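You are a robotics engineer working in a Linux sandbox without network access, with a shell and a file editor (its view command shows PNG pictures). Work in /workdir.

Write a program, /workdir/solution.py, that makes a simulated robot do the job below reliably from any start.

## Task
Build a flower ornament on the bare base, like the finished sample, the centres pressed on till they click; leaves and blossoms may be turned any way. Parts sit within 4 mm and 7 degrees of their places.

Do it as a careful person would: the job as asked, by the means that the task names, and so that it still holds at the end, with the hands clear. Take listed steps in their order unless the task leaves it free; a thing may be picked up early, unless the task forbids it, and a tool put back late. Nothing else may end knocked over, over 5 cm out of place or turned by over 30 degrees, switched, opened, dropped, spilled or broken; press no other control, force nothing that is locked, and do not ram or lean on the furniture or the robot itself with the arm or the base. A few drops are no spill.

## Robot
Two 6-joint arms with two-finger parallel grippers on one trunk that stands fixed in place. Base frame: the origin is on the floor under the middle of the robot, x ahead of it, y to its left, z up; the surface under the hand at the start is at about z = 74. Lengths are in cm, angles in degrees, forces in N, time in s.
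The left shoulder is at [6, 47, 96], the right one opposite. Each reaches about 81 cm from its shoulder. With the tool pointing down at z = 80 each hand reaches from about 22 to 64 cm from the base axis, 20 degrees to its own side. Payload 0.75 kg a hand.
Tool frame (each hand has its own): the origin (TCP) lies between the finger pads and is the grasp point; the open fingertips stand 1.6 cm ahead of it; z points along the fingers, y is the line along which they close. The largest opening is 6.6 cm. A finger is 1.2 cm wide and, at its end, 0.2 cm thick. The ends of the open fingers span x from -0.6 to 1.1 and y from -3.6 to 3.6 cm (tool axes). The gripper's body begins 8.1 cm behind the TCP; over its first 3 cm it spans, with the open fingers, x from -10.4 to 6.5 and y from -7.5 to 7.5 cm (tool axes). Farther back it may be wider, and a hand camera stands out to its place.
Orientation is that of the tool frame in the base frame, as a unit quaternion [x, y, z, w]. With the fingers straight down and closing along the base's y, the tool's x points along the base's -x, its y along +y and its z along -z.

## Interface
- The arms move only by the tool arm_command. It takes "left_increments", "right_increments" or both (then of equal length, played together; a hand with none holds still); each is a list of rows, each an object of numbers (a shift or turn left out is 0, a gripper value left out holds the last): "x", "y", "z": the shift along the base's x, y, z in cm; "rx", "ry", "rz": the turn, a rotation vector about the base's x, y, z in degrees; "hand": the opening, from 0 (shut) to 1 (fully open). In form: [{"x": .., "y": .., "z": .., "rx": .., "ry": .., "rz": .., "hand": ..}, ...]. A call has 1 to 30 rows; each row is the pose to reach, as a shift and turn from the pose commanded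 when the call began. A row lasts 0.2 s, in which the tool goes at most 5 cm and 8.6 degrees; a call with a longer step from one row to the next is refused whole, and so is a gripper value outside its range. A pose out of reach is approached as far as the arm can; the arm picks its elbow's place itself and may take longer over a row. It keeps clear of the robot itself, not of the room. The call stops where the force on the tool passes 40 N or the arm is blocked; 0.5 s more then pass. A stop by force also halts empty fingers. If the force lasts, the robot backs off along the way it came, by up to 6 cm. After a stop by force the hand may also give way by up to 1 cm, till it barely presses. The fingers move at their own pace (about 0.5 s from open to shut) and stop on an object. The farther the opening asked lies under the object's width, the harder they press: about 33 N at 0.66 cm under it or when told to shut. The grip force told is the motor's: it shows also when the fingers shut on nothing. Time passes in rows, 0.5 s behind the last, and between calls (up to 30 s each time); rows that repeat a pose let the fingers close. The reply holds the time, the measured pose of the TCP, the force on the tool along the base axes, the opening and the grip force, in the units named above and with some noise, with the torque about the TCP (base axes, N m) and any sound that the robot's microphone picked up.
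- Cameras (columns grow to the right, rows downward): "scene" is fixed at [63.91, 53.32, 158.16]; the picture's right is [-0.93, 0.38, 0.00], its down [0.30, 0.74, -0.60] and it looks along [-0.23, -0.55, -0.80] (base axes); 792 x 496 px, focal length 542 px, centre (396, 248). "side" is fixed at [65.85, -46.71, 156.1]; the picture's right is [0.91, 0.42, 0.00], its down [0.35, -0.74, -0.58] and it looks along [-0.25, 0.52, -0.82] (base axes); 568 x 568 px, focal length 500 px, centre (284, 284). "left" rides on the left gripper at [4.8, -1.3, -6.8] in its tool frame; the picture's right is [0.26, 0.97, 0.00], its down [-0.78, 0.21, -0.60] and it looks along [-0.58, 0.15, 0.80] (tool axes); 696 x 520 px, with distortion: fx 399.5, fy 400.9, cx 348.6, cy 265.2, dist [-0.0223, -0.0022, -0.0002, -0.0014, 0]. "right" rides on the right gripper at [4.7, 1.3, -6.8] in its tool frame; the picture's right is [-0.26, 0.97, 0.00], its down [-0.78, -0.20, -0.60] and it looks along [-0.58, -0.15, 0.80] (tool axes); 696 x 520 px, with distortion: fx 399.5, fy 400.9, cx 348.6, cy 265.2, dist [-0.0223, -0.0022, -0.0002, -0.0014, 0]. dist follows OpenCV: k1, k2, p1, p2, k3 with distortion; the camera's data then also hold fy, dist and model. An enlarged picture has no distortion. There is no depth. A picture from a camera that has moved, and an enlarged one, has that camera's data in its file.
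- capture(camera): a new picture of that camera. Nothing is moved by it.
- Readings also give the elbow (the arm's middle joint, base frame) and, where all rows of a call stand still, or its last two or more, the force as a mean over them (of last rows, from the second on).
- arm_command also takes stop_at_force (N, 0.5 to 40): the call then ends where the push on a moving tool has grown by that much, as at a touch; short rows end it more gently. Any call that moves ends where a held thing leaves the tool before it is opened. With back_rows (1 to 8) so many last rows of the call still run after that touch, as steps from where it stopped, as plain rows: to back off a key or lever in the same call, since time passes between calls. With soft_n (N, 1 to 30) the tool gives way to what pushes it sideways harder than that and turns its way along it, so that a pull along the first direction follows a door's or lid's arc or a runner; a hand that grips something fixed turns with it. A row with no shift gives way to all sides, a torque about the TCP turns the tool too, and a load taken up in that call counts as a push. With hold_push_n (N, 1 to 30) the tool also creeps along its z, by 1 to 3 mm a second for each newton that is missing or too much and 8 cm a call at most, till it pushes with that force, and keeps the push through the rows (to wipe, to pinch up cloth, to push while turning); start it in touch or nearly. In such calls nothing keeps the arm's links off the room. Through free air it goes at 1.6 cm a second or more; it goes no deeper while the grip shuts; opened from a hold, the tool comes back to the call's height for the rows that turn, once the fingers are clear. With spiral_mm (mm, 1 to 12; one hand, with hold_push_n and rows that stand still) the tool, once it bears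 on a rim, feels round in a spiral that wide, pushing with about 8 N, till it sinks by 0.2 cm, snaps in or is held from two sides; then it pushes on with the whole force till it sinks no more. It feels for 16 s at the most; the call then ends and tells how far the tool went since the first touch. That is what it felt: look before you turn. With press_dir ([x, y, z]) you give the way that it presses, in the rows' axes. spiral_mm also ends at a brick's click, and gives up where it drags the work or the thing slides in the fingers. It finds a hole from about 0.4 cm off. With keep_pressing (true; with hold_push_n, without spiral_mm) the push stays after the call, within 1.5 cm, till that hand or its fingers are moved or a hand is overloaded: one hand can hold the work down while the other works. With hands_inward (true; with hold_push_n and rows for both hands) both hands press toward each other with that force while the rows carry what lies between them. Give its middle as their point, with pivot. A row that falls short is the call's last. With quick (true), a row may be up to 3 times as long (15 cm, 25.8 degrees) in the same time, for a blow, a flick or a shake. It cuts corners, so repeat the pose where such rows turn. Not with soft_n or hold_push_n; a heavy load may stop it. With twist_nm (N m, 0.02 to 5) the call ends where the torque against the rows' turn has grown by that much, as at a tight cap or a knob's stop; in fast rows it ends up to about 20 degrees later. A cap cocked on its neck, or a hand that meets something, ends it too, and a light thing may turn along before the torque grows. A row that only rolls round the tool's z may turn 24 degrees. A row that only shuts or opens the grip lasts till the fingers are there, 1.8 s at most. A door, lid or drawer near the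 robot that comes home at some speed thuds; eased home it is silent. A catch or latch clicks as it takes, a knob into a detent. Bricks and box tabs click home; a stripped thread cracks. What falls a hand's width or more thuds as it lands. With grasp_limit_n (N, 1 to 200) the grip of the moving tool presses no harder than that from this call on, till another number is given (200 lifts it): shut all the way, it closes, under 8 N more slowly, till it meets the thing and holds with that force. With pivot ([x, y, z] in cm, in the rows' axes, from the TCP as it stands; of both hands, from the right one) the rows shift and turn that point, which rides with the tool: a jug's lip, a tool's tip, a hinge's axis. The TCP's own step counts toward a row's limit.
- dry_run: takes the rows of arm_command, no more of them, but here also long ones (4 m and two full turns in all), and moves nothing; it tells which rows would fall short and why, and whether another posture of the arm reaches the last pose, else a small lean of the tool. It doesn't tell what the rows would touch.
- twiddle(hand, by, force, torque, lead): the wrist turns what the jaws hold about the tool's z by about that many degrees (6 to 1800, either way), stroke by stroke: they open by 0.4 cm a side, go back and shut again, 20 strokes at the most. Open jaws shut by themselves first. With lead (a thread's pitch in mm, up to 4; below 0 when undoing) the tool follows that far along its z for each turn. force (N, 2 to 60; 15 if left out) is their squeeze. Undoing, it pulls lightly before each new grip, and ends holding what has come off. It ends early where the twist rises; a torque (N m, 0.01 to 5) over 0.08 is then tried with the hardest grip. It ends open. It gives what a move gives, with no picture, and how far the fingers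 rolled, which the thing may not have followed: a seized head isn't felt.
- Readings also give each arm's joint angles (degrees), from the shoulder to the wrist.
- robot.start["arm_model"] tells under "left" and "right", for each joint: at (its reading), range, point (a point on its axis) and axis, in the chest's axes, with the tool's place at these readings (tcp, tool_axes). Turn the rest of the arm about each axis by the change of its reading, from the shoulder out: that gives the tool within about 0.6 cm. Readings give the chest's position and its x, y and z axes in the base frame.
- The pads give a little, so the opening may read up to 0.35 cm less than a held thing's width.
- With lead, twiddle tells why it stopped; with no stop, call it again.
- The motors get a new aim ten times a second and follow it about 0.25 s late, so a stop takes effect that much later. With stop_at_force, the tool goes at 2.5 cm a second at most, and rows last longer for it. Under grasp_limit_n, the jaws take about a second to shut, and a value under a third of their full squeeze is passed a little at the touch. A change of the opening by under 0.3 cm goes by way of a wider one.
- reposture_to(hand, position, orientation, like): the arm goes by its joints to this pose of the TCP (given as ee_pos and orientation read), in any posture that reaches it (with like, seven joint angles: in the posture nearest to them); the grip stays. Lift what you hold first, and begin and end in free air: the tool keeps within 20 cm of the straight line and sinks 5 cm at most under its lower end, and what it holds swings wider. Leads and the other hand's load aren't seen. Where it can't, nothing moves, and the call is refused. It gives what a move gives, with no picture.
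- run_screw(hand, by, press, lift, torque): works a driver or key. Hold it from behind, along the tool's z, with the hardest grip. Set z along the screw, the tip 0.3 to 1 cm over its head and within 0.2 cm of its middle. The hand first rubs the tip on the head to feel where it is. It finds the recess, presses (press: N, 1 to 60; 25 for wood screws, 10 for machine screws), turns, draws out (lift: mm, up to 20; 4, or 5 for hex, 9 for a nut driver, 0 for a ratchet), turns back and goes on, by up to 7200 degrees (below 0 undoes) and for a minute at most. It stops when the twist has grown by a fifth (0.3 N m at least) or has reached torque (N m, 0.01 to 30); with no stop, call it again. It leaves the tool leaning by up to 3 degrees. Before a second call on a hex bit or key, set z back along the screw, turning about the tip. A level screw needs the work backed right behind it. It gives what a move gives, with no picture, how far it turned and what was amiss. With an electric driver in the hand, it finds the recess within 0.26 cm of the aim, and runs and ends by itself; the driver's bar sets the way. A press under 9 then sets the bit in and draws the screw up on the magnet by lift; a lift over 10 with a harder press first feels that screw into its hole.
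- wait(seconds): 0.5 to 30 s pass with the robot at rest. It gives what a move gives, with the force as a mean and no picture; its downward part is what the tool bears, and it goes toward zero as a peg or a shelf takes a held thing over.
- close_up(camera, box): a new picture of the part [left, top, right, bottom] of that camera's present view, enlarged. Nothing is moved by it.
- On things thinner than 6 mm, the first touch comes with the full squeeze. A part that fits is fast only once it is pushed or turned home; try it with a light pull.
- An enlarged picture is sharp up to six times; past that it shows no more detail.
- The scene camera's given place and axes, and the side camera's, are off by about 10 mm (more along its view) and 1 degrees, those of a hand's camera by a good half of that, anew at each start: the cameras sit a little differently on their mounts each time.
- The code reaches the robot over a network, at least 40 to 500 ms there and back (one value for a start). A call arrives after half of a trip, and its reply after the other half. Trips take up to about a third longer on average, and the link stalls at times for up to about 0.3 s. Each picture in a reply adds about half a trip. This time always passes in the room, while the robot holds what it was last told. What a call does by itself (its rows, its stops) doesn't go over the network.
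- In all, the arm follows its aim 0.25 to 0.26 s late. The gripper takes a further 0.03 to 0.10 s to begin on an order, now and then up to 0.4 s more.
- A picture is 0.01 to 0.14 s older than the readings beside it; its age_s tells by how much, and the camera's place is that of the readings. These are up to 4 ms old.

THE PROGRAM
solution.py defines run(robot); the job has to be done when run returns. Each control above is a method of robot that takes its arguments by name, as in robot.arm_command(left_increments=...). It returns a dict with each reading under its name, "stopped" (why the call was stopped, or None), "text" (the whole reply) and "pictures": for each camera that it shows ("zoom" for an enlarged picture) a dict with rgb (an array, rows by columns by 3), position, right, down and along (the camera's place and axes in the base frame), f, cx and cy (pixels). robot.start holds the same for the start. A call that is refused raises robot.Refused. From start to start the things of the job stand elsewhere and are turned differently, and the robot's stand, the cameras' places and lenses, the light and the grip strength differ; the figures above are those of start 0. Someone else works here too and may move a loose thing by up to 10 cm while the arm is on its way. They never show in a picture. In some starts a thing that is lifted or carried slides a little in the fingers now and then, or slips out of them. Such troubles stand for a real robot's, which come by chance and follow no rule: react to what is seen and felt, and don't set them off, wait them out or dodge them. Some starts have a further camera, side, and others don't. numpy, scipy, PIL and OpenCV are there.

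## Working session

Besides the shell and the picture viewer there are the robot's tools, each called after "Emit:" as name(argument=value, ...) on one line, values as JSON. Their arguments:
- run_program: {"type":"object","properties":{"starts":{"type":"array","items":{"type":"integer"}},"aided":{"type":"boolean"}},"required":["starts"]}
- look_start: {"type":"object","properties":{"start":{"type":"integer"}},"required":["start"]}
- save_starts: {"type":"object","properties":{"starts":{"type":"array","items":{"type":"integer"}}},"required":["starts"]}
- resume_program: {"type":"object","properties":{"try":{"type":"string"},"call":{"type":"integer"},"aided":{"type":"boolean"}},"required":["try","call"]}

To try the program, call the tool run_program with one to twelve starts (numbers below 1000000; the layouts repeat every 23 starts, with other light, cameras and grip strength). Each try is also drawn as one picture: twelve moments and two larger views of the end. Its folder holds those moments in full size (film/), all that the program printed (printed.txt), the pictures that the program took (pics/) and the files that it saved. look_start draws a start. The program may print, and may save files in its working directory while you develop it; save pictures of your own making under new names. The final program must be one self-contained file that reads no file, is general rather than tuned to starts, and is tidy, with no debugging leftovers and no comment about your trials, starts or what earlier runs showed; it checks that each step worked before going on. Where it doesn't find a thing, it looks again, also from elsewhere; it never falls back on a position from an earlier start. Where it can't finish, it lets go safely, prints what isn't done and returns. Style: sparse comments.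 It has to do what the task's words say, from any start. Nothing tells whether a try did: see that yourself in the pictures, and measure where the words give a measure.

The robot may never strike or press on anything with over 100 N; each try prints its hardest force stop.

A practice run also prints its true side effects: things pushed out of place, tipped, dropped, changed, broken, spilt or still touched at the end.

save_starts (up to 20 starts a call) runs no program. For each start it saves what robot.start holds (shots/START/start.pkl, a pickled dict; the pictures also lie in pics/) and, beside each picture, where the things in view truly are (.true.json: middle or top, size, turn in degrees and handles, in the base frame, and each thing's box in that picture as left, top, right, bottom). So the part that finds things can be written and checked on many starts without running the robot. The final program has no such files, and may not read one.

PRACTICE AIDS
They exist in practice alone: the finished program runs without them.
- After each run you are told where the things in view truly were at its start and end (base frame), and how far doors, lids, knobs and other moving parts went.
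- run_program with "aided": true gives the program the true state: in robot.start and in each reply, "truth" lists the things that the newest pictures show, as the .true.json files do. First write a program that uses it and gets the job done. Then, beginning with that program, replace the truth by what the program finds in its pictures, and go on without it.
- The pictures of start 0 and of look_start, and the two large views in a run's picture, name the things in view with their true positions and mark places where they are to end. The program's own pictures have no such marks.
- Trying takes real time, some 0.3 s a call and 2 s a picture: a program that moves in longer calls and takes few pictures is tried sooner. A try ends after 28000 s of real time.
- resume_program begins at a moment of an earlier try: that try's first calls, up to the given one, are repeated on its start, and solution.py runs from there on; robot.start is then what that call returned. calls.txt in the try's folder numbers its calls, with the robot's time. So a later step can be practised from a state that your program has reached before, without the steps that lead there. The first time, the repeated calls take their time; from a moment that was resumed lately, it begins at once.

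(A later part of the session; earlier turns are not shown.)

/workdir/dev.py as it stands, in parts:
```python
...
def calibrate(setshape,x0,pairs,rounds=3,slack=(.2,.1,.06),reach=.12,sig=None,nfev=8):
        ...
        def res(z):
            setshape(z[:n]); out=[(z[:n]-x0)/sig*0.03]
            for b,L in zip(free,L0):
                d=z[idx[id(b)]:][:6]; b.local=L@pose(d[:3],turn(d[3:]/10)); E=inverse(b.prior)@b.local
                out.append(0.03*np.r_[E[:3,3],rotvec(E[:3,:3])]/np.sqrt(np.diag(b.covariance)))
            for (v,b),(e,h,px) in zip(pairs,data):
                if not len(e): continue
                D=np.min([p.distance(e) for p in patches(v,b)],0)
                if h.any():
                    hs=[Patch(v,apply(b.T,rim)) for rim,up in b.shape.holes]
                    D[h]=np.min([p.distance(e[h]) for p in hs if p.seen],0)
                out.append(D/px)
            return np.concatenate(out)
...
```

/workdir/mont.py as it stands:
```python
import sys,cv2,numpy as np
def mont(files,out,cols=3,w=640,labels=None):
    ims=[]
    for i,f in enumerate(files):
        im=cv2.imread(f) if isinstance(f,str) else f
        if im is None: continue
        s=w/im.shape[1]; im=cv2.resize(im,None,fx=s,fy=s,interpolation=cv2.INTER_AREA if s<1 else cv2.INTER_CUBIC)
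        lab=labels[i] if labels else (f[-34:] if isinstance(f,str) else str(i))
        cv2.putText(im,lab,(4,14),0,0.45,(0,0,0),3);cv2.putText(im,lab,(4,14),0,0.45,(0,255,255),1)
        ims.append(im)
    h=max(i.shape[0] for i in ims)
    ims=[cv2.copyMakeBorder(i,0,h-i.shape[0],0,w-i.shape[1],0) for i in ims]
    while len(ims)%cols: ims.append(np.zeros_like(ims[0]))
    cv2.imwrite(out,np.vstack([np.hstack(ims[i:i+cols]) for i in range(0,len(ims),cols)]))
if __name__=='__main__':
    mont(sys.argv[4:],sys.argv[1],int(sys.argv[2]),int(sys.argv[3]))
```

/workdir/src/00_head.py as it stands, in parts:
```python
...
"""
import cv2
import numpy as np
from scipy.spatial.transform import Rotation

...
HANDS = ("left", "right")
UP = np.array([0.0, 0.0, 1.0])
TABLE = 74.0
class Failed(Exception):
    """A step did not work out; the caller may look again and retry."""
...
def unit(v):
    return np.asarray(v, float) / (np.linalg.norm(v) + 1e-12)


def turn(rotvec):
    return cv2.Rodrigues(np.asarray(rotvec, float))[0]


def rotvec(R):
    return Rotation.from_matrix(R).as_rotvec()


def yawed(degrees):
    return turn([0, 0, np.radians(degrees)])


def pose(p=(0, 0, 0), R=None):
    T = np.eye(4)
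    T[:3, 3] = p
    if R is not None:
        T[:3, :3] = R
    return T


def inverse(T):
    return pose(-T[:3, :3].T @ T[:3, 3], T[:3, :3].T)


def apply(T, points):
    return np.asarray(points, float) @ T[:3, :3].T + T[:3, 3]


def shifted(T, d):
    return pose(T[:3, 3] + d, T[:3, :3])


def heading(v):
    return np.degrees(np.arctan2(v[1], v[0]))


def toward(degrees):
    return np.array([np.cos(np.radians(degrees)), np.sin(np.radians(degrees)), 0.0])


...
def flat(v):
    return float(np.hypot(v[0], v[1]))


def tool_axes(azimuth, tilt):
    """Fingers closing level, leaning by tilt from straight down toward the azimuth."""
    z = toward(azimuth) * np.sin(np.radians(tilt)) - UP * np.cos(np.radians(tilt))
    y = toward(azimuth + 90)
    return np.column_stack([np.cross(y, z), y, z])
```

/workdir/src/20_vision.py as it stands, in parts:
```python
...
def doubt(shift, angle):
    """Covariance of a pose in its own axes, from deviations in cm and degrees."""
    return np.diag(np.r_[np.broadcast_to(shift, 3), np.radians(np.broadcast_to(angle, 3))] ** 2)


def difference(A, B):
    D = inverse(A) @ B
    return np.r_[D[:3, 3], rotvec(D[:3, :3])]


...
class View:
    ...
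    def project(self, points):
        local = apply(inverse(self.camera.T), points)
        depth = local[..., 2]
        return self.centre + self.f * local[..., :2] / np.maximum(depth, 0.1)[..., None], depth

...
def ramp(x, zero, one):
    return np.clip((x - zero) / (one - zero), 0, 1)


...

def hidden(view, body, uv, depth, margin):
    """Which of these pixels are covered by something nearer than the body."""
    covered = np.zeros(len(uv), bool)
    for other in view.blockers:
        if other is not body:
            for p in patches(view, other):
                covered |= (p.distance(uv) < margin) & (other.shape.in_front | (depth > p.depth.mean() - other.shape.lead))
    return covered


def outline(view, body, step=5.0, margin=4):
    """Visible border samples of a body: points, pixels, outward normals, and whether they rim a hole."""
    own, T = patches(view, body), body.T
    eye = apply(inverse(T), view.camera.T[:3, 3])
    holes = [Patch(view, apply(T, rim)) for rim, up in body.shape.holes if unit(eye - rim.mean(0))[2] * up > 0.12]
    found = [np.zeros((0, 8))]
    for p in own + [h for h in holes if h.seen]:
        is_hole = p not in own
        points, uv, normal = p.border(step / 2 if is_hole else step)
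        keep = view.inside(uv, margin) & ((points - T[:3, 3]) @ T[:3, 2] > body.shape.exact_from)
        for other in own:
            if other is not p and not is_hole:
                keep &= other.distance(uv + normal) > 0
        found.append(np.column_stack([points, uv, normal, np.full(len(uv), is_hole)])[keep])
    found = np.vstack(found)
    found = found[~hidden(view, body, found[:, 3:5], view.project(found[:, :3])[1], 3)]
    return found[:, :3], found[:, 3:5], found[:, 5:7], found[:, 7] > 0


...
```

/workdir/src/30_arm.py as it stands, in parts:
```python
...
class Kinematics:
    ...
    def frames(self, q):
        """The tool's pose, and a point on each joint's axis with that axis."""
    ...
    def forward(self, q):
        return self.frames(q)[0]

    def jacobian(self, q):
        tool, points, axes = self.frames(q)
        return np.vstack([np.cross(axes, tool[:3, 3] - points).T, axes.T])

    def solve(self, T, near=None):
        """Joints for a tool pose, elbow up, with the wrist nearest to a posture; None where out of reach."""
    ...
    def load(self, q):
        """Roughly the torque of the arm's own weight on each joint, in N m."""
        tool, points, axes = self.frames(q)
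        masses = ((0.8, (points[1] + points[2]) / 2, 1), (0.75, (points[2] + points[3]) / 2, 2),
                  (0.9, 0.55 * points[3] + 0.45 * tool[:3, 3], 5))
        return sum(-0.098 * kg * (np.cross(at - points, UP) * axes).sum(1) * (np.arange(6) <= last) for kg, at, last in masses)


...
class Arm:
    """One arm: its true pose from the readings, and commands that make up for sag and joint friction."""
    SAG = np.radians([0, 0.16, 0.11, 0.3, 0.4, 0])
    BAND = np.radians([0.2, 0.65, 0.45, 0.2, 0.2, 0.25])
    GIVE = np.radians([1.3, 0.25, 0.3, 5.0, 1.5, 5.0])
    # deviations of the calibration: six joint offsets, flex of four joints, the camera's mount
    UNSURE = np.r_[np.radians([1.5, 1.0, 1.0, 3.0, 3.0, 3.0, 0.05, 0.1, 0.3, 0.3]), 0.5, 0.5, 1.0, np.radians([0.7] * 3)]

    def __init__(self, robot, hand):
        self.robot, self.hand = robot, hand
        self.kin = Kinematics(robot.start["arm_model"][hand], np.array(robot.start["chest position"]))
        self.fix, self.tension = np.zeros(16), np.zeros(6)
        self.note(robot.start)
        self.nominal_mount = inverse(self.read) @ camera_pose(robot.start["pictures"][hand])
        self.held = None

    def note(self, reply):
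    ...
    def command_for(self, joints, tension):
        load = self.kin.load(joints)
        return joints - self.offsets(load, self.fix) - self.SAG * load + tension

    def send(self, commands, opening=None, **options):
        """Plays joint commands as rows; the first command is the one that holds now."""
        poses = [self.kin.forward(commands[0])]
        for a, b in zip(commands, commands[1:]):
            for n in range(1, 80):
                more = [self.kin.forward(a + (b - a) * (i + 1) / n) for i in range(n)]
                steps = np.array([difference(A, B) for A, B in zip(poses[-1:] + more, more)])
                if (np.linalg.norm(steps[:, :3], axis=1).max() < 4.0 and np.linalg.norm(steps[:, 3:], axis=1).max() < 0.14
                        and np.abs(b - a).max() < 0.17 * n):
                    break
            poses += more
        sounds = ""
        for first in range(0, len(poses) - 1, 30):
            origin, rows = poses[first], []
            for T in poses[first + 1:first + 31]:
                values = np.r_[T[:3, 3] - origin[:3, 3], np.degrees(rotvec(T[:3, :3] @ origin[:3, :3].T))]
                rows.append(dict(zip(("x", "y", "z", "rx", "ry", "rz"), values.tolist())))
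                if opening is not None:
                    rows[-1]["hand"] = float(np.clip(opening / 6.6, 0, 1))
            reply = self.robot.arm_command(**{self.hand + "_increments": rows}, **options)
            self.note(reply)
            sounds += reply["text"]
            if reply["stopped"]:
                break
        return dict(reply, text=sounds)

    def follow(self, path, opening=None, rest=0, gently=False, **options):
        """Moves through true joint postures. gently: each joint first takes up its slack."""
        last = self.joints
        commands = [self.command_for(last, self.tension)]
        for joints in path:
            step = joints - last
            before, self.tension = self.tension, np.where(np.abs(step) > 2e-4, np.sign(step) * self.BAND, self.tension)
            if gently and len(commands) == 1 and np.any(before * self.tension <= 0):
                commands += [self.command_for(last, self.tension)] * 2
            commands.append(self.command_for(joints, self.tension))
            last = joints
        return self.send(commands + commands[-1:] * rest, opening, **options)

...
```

View /workdir/v/a.png

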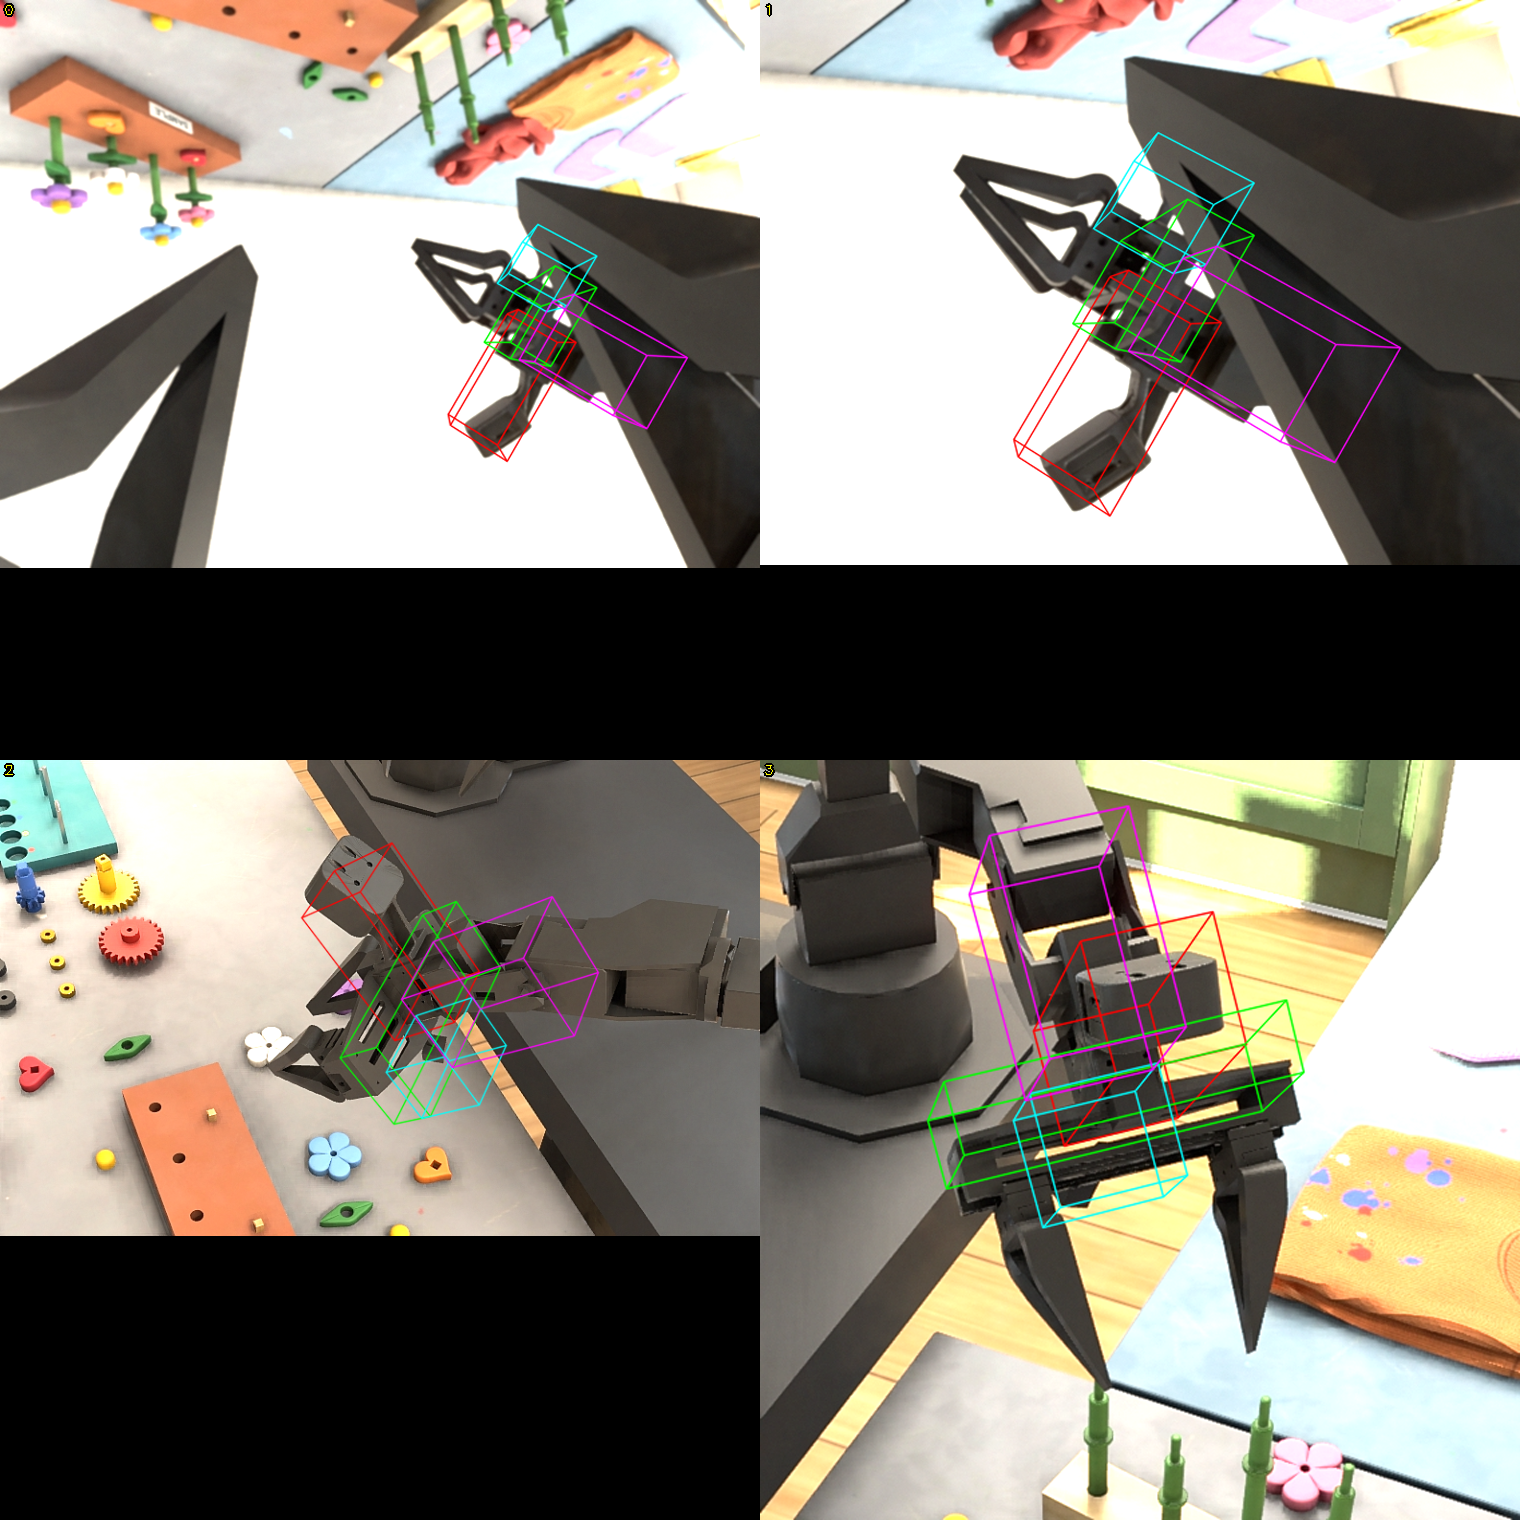

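```bash
cd /workdir; cat > src/10_shapes.py <<'E'


# ---------------------------------------------------------------- the kit, in cm

class Shape:
    """Convex pieces and hole rims. rough: how far the thing strays from them; grain: step of a search;
    balls: stand-ins for keeping clear of it; halo: how much more than itself it is taken to hide."""

    def __init__(self, pieces, holes=(), balls=(), rough=0.02, grain=0.12, halo=0.1, exact_from=-np.inf):
        self.pieces, self.holes = [np.asarray(p, float) for p in pieces], list(holes)
        self.balls = np.array(balls, float).reshape(-1, 4)
        self.rough, self.grain, self.halo, self.exact_from = rough, grain, halo, exact_from
        self.cloud = np.vstack([p[::1 + len(p) // 40] for p in self.pieces])
        self.middle = (self.cloud.min(0) + self.cloud.max(0)) / 2
        self.radius = np.linalg.norm(self.cloud - self.middle, axis=1).max()
        self.faces = [np.unique(ConvexHull(p).equations.round(4), axis=0) for p in self.pieces]


def ring(radius, z, x=0.0, y=0.0, n=32):
    a = np.arange(n) * 2 * np.pi / n
    return np.column_stack([x + radius * np.cos(a), y + radius * np.sin(a), np.full(n, z)])


def lathe(*profile):
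    return np.vstack([ring(r, z) for r, z in profile])


def square(side, z):
    return np.array([(x * side / 2, y * side / 2, z) for x in (-1, 1) for y in (-1, 1)])


def arc(x, y, a, b, first, last, n):
    t = np.radians(np.linspace(first, last, n))
    return np.column_stack([x + a * np.cos(t), y + b * np.sin(t)])


def slab(length, width, height):
    a = np.linspace(-0.5, 0.5, 15)
    rim = [(u * length, v * width) for u in a for v in (-0.5, 0.5)] + [(v * length, u * width) for u in a for v in (-0.5, 0.5)]
    return np.array([(x, y, z) for x, y in rim for z in (0, height)])


def slab_balls(length, width, height):
    return [(x, y, height - 0.9, 0.9) for x in np.linspace(0.6 - length / 2, length / 2 - 0.6, int(length / 1.9) + 1)
            for y in np.linspace(0.6 - width / 2, width / 2 - 0.6, int(width / 1.9) + 1)]


def pillow(border, *levels):
    """A flat convex piece: its border, counter-clockwise, is drawn in by some way at each height."""
    border = np.asarray(border, float)
    along = np.roll(border, -1, 0) - np.roll(border, 1, 0)
    outward = np.column_stack([along[:, 1], -along[:, 0]]) / np.linalg.norm(along, axis=1)[:, None]
    return np.vstack([np.column_stack([border - inset * outward, np.full(len(border), z)]) for inset, z in levels])


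def blossom_shape():
    petal = pillow(np.vstack([arc(1.849, 0, 1.02, 1.128, -108, 108, 17), [(0.8, 0.75), (0, 0), (0.8, -0.75)]]),
                   (0.06, 0), (0, 0.15), (0, 0.84), (0.06, 0.96), (0.25, 1.06))
    rim = np.vstack([ring(2.3, 0.55, n=15), ring(1.2, 0.55, n=6)])
    return Shape([petal @ yawed(72 * k).T for k in range(5)], [ring(0.329, 1.0, n=20)],
                 [(*p, 0.58) for p in rim], rough=0.025)


def leaf_shape():
    quarter = [(2.843, 0.02), (2.7, 0.166), (2.2, 0.448), (1.5, 0.7), (0.9, 0.914), (0.45, 1.085), (0, 1.152)]
    half = quarter + [(-x, y) for x, y in quarter[-2::-1]]
    return Shape([pillow(half + [(-x, -y) for x, y in half], (0.06, 0), (0, 0.11), (0, 0.8), (0.155, 0.88))],
                 [ring(0.641, 0.942, n=24)], [(x, y, 0.5, 0.55) for x, y in ((0, 0.6), (0, -0.6), (1.2, 0), (-1.2, 0), (2.3, 0), (-2.3, 0))])


def heart_shape():
    lobe = pillow(np.vstack([arc(1.103, 0.638, 1.061, 1.021, -35, 170, 19), [(-0.3, 0), (0, -1.688), (1.331, -0.609)]]),
                  (0.05, 0), (0, 0.11), (0, 0.99), (0.05, 1.1), (0.25, 1.15))
    tip = pillow([(0.03, -1.88), (0.45, -1.28), (-0.45, -1.28), (-0.03, -1.88)], (0.05, 0.02), (0, 0.11), (0, 0.99), (0.1, 1.09))
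    return Shape([lobe, lobe * [-1, 1, 1], tip], [square(0.866, 1.145)],
                 [(s * x, y, 0.6, 0.6) for x, y in ((1.55, 0.6), (0.9, 1.05), (0.9, -0.3), (0.1, -1.25)) for s in (1, -1)])


def stem_shape(length):
    collar, shoulder = length - COLLAR, length - SHOULDER
    return Shape([lathe((0.5, 0), (0.584, 0.09), (0.584, collar - 0.3)),
                  lathe((0.584, collar - 0.59), (0.883, collar - 0.3), (0.883, collar)),
                  lathe((0.584, collar), (0.584, shoulder - 0.085), (0.5, shoulder)),
                  lathe((0.286, shoulder), (0.286, length - 0.095), (0.19, length))],
                 balls=[(0, 0, z, 0.6) for z in np.linspace(0.6, length - 0.6, int(length))] + [(0, 0, collar - 0.2, 0.9)],
                 rough=0.012, grain=0.08)


def gripper(opening):
    """Both fingers in the tool frame; only their last 3.5 cm are exact."""
    tip = np.array([(0.92, 0.01, 1.66), (-0.08, 0.01, 1.66), (0.92, 0.15, 1.66), (-0.08, 0.15, 1.66),
                    (1.82, 0.45, -3), (-1.79, 0.47, -3), (1.82, 2.22, -3), (-1.79, 1.6, -3)])
    root = np.array([(x, y, z) for x, z in ((1.7, -2.3), (3.1, -3.6), (3.6, -5.5), (-1.6, -2.5), (-2.7, -5.5))
                     for y in (0.45 - 0.09 * (z + 3), 2.2 - 0.3 * (z + 3))])
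    return Shape([piece * [1, side, 1] + [0, side * opening / 2, 0] for piece in (tip, root) for side in (1, -1)],
                 rough=0.012, grain=0.06, exact_from=-1.8)


def hand_boxes(opening):
    """The hand as boxes in the tool frame: low corner, high corner, and the extra room that each should get."""
    y = opening / 2
    boxes = [(-3, -7.5, -11.1, 3, 7.5, -7.3, 0.7), (-10.6, -2.6, -13, -2, 2.6, -8.1, 0.7),
             (-3.2, -3.2, -23, 3.2, 3.2, -11, 0.7), (3, -3, -9.5, 6.5, 3, -5.2, 0.3)]
    for x0, x1, y0, y1, z0, z1, room in ((-0.4, 0.95, 0, 0.7, 0.3, 1.6, 0), (-1.2, 1.5, 0.1, 1.5, -1.4, 0.3, 0),
                                         (-1.8, 1.9, 0.3, 2.2, -3, -1.4, 0.1), (-3, 3.6, 0.45, 3.5, -7.3, -3, 0.3)):
        boxes += [(x0, y + y0, z0, x1, y + y1, z1, room), (x0, -y - y1, z0, x1, -y - y0, z1, room)]
    boxes = np.array(boxes, float)
    return boxes[:, :3], boxes[:, 3:6], boxes[:, 6]


def corners(low, high):
    return np.where((np.arange(8)[:, None] >> np.arange(3)) % 2, high[..., None, :], low[..., None, :])


# hue from, hue to, saturation where it begins to count and where it counts fully
COLOURS = {"clay": (8, 27, 0.28, 0.42), "green": (72, 140, 0.16, 0.28), "pink": (322, 356, 0.12, 0.24),
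           "blue": (195, 222, 0.18, 0.32), "purple": (262, 305, 0.12, 0.24), "red": (345, 368, 0.35, 0.52),
           "orange": (20, 38, 0.50, 0.64), "yellow": (36, 60, 0.40, 0.58), "wood": (28, 52, 0.18, 0.32)}

BASE_TOP, FOOT, PEG_TOP = 3.0, 0.9, 4.35
COLLAR, SHOULDER, BLOSSOM_HEIGHT = 4.86, 1.89, 1.04
# as on the sample: the hole in the base, the stem's length and the blossom's colour; the peg and its heart
FLOWERS = [((3.5, 2.3), 9.6, "white"), ((-10.5, 2.3), 11.6, "pink"), ((10.5, 2.7), 13.6, "purple"), ((-3.5, 2.7), 15.6, "blue")]
HEARTS = [((-7.0, -2.2), "red"), ((7.0, -2.2), "orange")]

BASE = Shape([slab(28, 10.6, BASE_TOP)], [ring(0.64, BASE_TOP, *hole) for hole, _, _ in FLOWERS],
             slab_balls(28, 10.6, BASE_TOP), rough=0.015, grain=0.3, halo=-0.02)
PEG = Shape([np.vstack([square(0.78, 0), square(0.78, PEG_TOP - BASE_TOP)])], balls=[(0, 0, 0.8, 0.6)],
            rough=0.015, grain=0.08, exact_from=0.1)
SOCKET = Shape([slab(5.4, 5.4, BASE_TOP)], balls=slab_balls(6.4, 6.4, BASE_TOP), halo=0.15)
PALM = Shape(corners(*hand_boxes(0)[:2])[:3], halo=0.3)
STEMS = {length: stem_shape(length) for _, length, _ in FLOWERS}
SHAPES = {"blossom": blossom_shape(), "leaf": leaf_shape(), "heart": heart_shape(),
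          "centre": Shape([lathe((0.861, 0), (0.941, 0.074), (0.938, 0.851), (0.836, 1.148), (0.45, 1.34), (0.1, 1.4))],
                          balls=[(0, 0, 0.6, 0.95)], grain=0.08)}
PERIOD = {"blossom": 72, "leaf": 180, "heart": 360, "centre": 0, "stem": 0}
E
python3 - <<'E'
s=open('/workdir/src/00_head.py').read()
s=s.replace("import cv2\nimport numpy as np\n","import itertools\n\nimport cv2\nimport numpy as np\nfrom scipy.spatial import ConvexHull\n")
s=s.rstrip('\n')+'\n'
open('/workdir/src/00_head.py','w').write(s)
s=open('/workdir/src/20_vision.py').read()
old=s[s.index("def hidden("):s.index("def outline(")]
s=s.replace(old,'''def hidden(view, body, points):
    """Which of these points lie behind another body."""
    covered, origin = np.zeros(len(points), bool), view.camera.T[:3, 3]
    far = np.linalg.norm(points - origin, axis=1)
    rays = (points - origin) / far[:, None]
    for other in view.blockers:
        T, shape = other.T, other.shape
        middle = apply(T, shape.middle) - origin
        near = np.flatnonzero(np.linalg.norm(middle - rays * np.clip(rays @ middle, 0, far)[:, None], axis=1) < shape.radius + 0.5)
        if other is body or not len(near):
            continue
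        eye, along = apply(inverse(T), origin), rays[near] @ T[:3, :3]
        for faces in shape.faces:
            slope = along @ faces[:, :3].T
            at = (shape.halo - faces[:, :3] @ eye - faces[:, 3]) / np.where(np.abs(slope) < 1e-9, 1e-9, slope)
            enter, leave = np.where(slope < -1e-9, at, 0).max(1), np.where(slope < -1e-9, np.inf, at).min(1)
            covered[near] |= (enter < leave) & (enter < far[near]) & (leave > 1)
    return covered


''')
s=s.replace("for rim, up in body.shape.holes if unit(eye - rim.mean(0))[2] * up > 0.12]","for rim in body.shape.holes if unit(eye - rim.mean(0))[2] > 0.12]")
s=s.replace("found = found[~hidden(view, body, found[:, 3:5], view.project(found[:, :3])[1], 3)]","found = found[~hidden(view, body, found[:, :3])]")
open('/workdir/src/20_vision.py','w').write(s)
s=open('/workdir/dev.py').read()
s=s.replace("for rim,up in b.shape.holes","for rim in b.shape.holes")
open('/workdir/dev.py','w').write(s)

s=open('/workdir/src/30_arm.py').read()
s=s.replace("GIVE = np.radians([1.3, 0.25, 0.3, 5.0, 1.5, 5.0])","GIVE = np.radians([0.8, 0.24, 0.24, 1.0, 0.5, 1.0])")
s=s.replace("        self.held = None\n","        self.aim, self.trust, self.held = None, 0.0, None\n")
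old=s[s.index("    def follow(self"):]
s=s.replace(old,'''    def command_now(self):
        """The joint command that holds now: as it was sent, corrected by where the arm came to rest."""
        implied = self.command_for(self.joints, self.tension)
        return implied if self.aim is None else implied + self.trust * (self.aim - implied)

    def follow(self, path, opening=None, rest=0, gently=False, touch=False, **options):
        """Moves through true joint postures. gently: each joint first takes up its slack; touch: it may be blocked."""
        start = last = self.joints
        commands = [self.command_now()]
        for joints in path:
            step = joints - last
            before, self.tension = self.tension, np.where(np.abs(step) > 3e-4, np.sign(step) * self.BAND, self.tension)
            if gently and len(commands) == 1 and np.any(before * self.tension <= 0):
                commands += [self.command_for(last, self.tension)] * 2
            commands.append(self.command_for(joints, self.tension))
            last = joints
        self.trust = 1.0 if touch else 0.4 if np.abs(last - start).max() < 0.06 else 0.0
        return self.send(commands + commands[-1:] * rest, opening, **options)

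    def line(self, goal, step=1.0):
        """The joint postures along a straight line from the present pose."""
        T, joints, path = self.T, self.joints, []
        way, spin = goal[:3, 3] - T[:3, 3], rotvec(goal[:3, :3] @ T[:3, :3].T)
        n = int(max(np.linalg.norm(way), 25 * np.linalg.norm(spin)) / step) + 1
        for i in range(1, n + 1):
            joints = self.kin.solve(pose(T[:3, 3] + way * i / n, turn(spin * i / n) @ T[:3, :3]), joints)
            if joints is None:
                raise Failed("out of reach")
            path.append(joints)
        return path

    def slide(self, goal, step=1.0, **options):
        return self.follow(self.line(goal, step), gently=True, **options)

    def grip(self, opening, **options):
        return self.send([self.command_now()] * 2, opening, **options)

    def press(self, forces):
        """Adds downward forces, one after the other, and takes them away again; gives the lowest pose and the sounds."""
        now, bend = self.command_now(), self.GIVE * (self.kin.jacobian(self.joints)[:3].T @ -UP) / 100
        reply = self.send([now] + [now + bend * newtons for newtons in forces] + [now + bend * forces[-1]] * 2)
        lowest = self.T
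        if not reply["stopped"]:
            self.send([self.aim, now + bend * forces[-1] / 2, now])
        return lowest, reply["text"]

    def settle(self, goal, point, side, height, tries=5):
        """Nudges the arm till a point of the tool is at its goal, and gives what is left of the way."""
        for attempt in range(tries + 1):
            miss = apply(goal, point) - apply(self.T, point)
            turned = np.degrees(np.linalg.norm(difference(goal, self.T)[3:]))
            if attempt == tries or (flat(miss) < side and abs(miss[2]) < height and turned < 1.5):
                return miss
            self.follow(self.line(goal, 0.5), rest=1, gently=flat(miss) > 0.4 or abs(miss[2]) > 0.4)
''')
s=s.replace('''            if reply["stopped"]:
                break
        return''','''            if reply["stopped"]:
                self.aim, self.tension = None, np.zeros(6)
                break
        return''').replace('''        sounds = ""
''','''        self.aim, sounds = commands[-1], ""
''')
open('/workdir/src/30_arm.py','w').write(s)
E
cat > src/45_space.py <<'E'


# ---------------------------------------------------------------- keeping clear

class Part(Body):
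    """A piece of the kit. Its parent is nothing while it is loose, a hand while it is held, else what it sits on."""

    def __init__(self, kind, colour, T, length=None):
        super().__init__(T, doubt((0.6, 0.6, 0.1), (0.3, 0.3, 10)), None, STEMS[length] if length else SHAPES[kind], colour)
        self.kind, self.length, self.score = kind, length, 0.0


def balls_of(bodies):
    return np.vstack([[0, 0, 0, 0.0]] + [np.column_stack([apply(b.T, b.shape.balls[:, :3]), b.shape.balls[:, 3]]) for b in bodies])


def arm_balls(arm, joints, opening, room):
    tool, points, _ = arm.kin.frames(joints)
    hand = ([(0, y, -9.2, 3.2) for y in (-5.5, -2, 2, 5.5)] + [(x, 0, -10.3, 3.0) for x in (-5, -8.5)] + [(4.7, 0, -7.3, 2.4)]
            + [(0, 0, z, 4.0) for z in (-13.5, -17, -20.5)]
            + [(0.3, s * (opening / 2 + 0.55 * r), z, r) for s in (1, -1) for z, r in ((1, 0.7), (-0.4, 1.2), (-2.4, 1.9), (-5.2, 2.8))])
    hand = np.array(hand)
    links = np.vstack([np.linspace(points[1], points[2], 6), np.linspace(points[2], points[3], 7)])
    return np.vstack([np.column_stack([apply(tool, hand[:, :3]), hand[:, 3] + room]),
                      np.column_stack([links, np.full(len(links), 4.5 + room)])])


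def segment_distance(points, a, b):
    t = np.clip((points - a) @ (b - a) / ((b - a) @ (b - a)), 0, 1)
    return np.linalg.norm(points - a - t[:, None] * (b - a), axis=1)


class Room:
    """What one arm has to keep clear of, with its fingers so far open and this load (balls in the tool frame)."""

    def __init__(self, arm, balls, opening, load=None):
        self.arm, self.balls, self.load = arm, balls, load
        low, high, self.extra = hand_boxes(opening)
        self.middle, self.half = (low + high)[:, None] / 2, (high - low)[:, None] / 2
        self.corners = corners(low, high)

    def clearance(self, joints, tips=0.0):
        """The least distance to anything; tips: how much nearer the fingertips may come to the table and the base."""
        tool, points, _ = self.arm.kin.frames(joints)
        local = apply(inverse(tool), self.balls[:, :3])
        near = np.linalg.norm(local - [0, 0, -8], axis=1) < 24
        local, radius = local[near], self.balls[near, 3]
        gaps = np.linalg.norm(np.maximum(np.abs(local - self.middle) - self.half, 0), axis=2) - radius
        floor = apply(tool, self.corners)[..., 2].min(1) - TABLE
        gaps[4:8] += tips * (self.balls[near, 2] + radius < TABLE + BASE_TOP + 0.05)
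        floor[4:8] += tips
        least = [5.0, (np.minimum(gaps.min(1, initial=9), floor) - self.extra).min(),
                 (segment_distance(self.balls[:, :3], points[2], points[3]) - self.balls[:, 3]).min() - 5]
        if self.load is not None:
            least.append((np.linalg.norm(local - self.load[:, None, :3], axis=2) - radius - self.load[:, 3:]).min(initial=9))
            least.append((apply(tool, self.load[:, :3])[:, 2] - self.load[:, 3]).min() - TABLE)
        return float(min(least))

    def free(self, a, b, start, goal):
        """Whether the way between two postures is clear; less room is asked near the ends of the whole route."""
        n = int(np.abs(b - a) @ [55, 50, 45, 15, 20, 10] / 1.8) + 2
        for i in sorted(range(1, n + 1), key=lambda i: -(i & -i)):
            joints = a + (b - a) * i / n
            place = self.arm.kin.forward(joints)[:3, 3]
            wanted = min([2.2] + [room - 0.3 + 0.12 * np.linalg.norm(place - end) for end, room in (start, goal)])
            if self.clearance(joints) < wanted:
                return False
        return True

    def route(self, a, b):
        """Postures to pass between a and b, or None."""
        kin = self.arm.kin
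        ends = [(kin.forward(q)[:3, 3], self.clearance(q)) for q in (a, b)]

        def raised(q, up, back):
            T = kin.forward(q)
            wrist = T[:3, 3] - kin.hand * T[:3, 2] - kin.shoulder
            for more in (0, 3, 6, 10):
                higher = kin.solve(shifted(T, up * UP - (back + more) * toward(heading(wrist))), q)
                if higher is not None and ease(kin, higher, 0) > -3:
                    return higher if np.abs(higher - q)[3] < 0.6 else np.r_[higher[:3], q[3:]]

        ways = [(0, 0), (4, 0), (8, 0), (13, 0), (6, 6), (19, 3), (13, 12), (25, 8), (3, 10)]
        first, last = ([q if way == (0, 0) else raised(q, *way) for way in ways] for q in (a, b))
        first = [q for q in first if q is a or (q is not None and self.free(a, q, *ends))]
        last = [q for q in last if q is b or (q is not None and self.free(q, b, *ends))]
        pairs = sorted(itertools.product(first, last), key=lambda p: np.abs(p[0] - a)[:3].sum() + np.abs(p[1] - b)[:3].sum())
        for p, q in pairs:
            if self.free(p, q, *ends):
                return [via for via in (p, q) if via is not a and via is not b]
        home = rest_posture(self.arm)
        p = next((q for q in first if self.free(q, home, *ends)), None)
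        q = next((q for q in last if self.free(home, q, *ends)), None)
        return None if p is None or q is None else [via for via in (p, home, q) if via is not a and via is not b]


def ease(kin, joints, least_bend=11.0):
    """0 for a comfortable posture, less for one near the end of reach or with a stretched or twisted wrist."""
    if joints is None or np.any(joints < kin.limits[:, 0] + 0.06) or np.any(joints > kin.limits[:, 1] - 0.06):
        return -99.0
    elbow, roll, bend = np.degrees([joints[2] - kin.kink, abs(joints[3]), abs(joints[4])])
    if elbow < 27 or bend < least_bend or roll > 115:
        return -99.0
    return -(1.5 * ramp(elbow, 50, 27) ** 2 + 0.6 * ramp(roll, 25, 100) + ramp(bend, 2 * least_bend + 1, least_bend)
             + 0.8 * ramp(elbow, 125, 160))


def radial(arm, point):
    return heading(np.asarray(point) - arm.kin.shoulder)


def rest_posture(arm):
    place = arm.kin.shoulder + [17, 9 * arm.kin.side, 11]
    return arm.kin.solve(pose(place, tool_axes(radial(arm, place), 5)))
E
python3 -c "
from dev import *
S=pickle.load(open('shots/0/start.pkl','rb'))
class F: start=S
for h in HANDS:
    a=Arm(F,h); print(np.degrees(a.kin.limits).T,np.degrees(a.kin.kink),a.kin.side,np.degrees(rest_posture(a)),a.kin.forward(rest_posture(a))[:3,3])
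"; grep -n "def view\|gain\|median" colstat.py | head
```

```text
[[-175. -104.    2. -175. -105. -175.]
 [ 175.   70.  178.  175.  126.  175.]] 11.217106638922413 -1.0 [ 27.9  -35.07 119.5    0.    90.58  -0.  ] [ 22.99  38.   107.  ]
[[-175. -104.    2. -175. -105. -175.]
 [ 175.   70.  178.  175.  126.  175.]] 11.229156632363098 1.0 [ 27.9  -35.06 119.48  -0.    90.58   0.  ] [ 22.99 -38.   107.  ]
13:        g=np.median(g,0)
18:        m=np.median(px[s>=np.percentile(s,80)],0)
23:    h=hsv(m/g*g.mean(1,keepdims=True)); h0=np.median(h[:,0]); h[:,0]=(h[:,0]-h0+180)%360-180+h0
```

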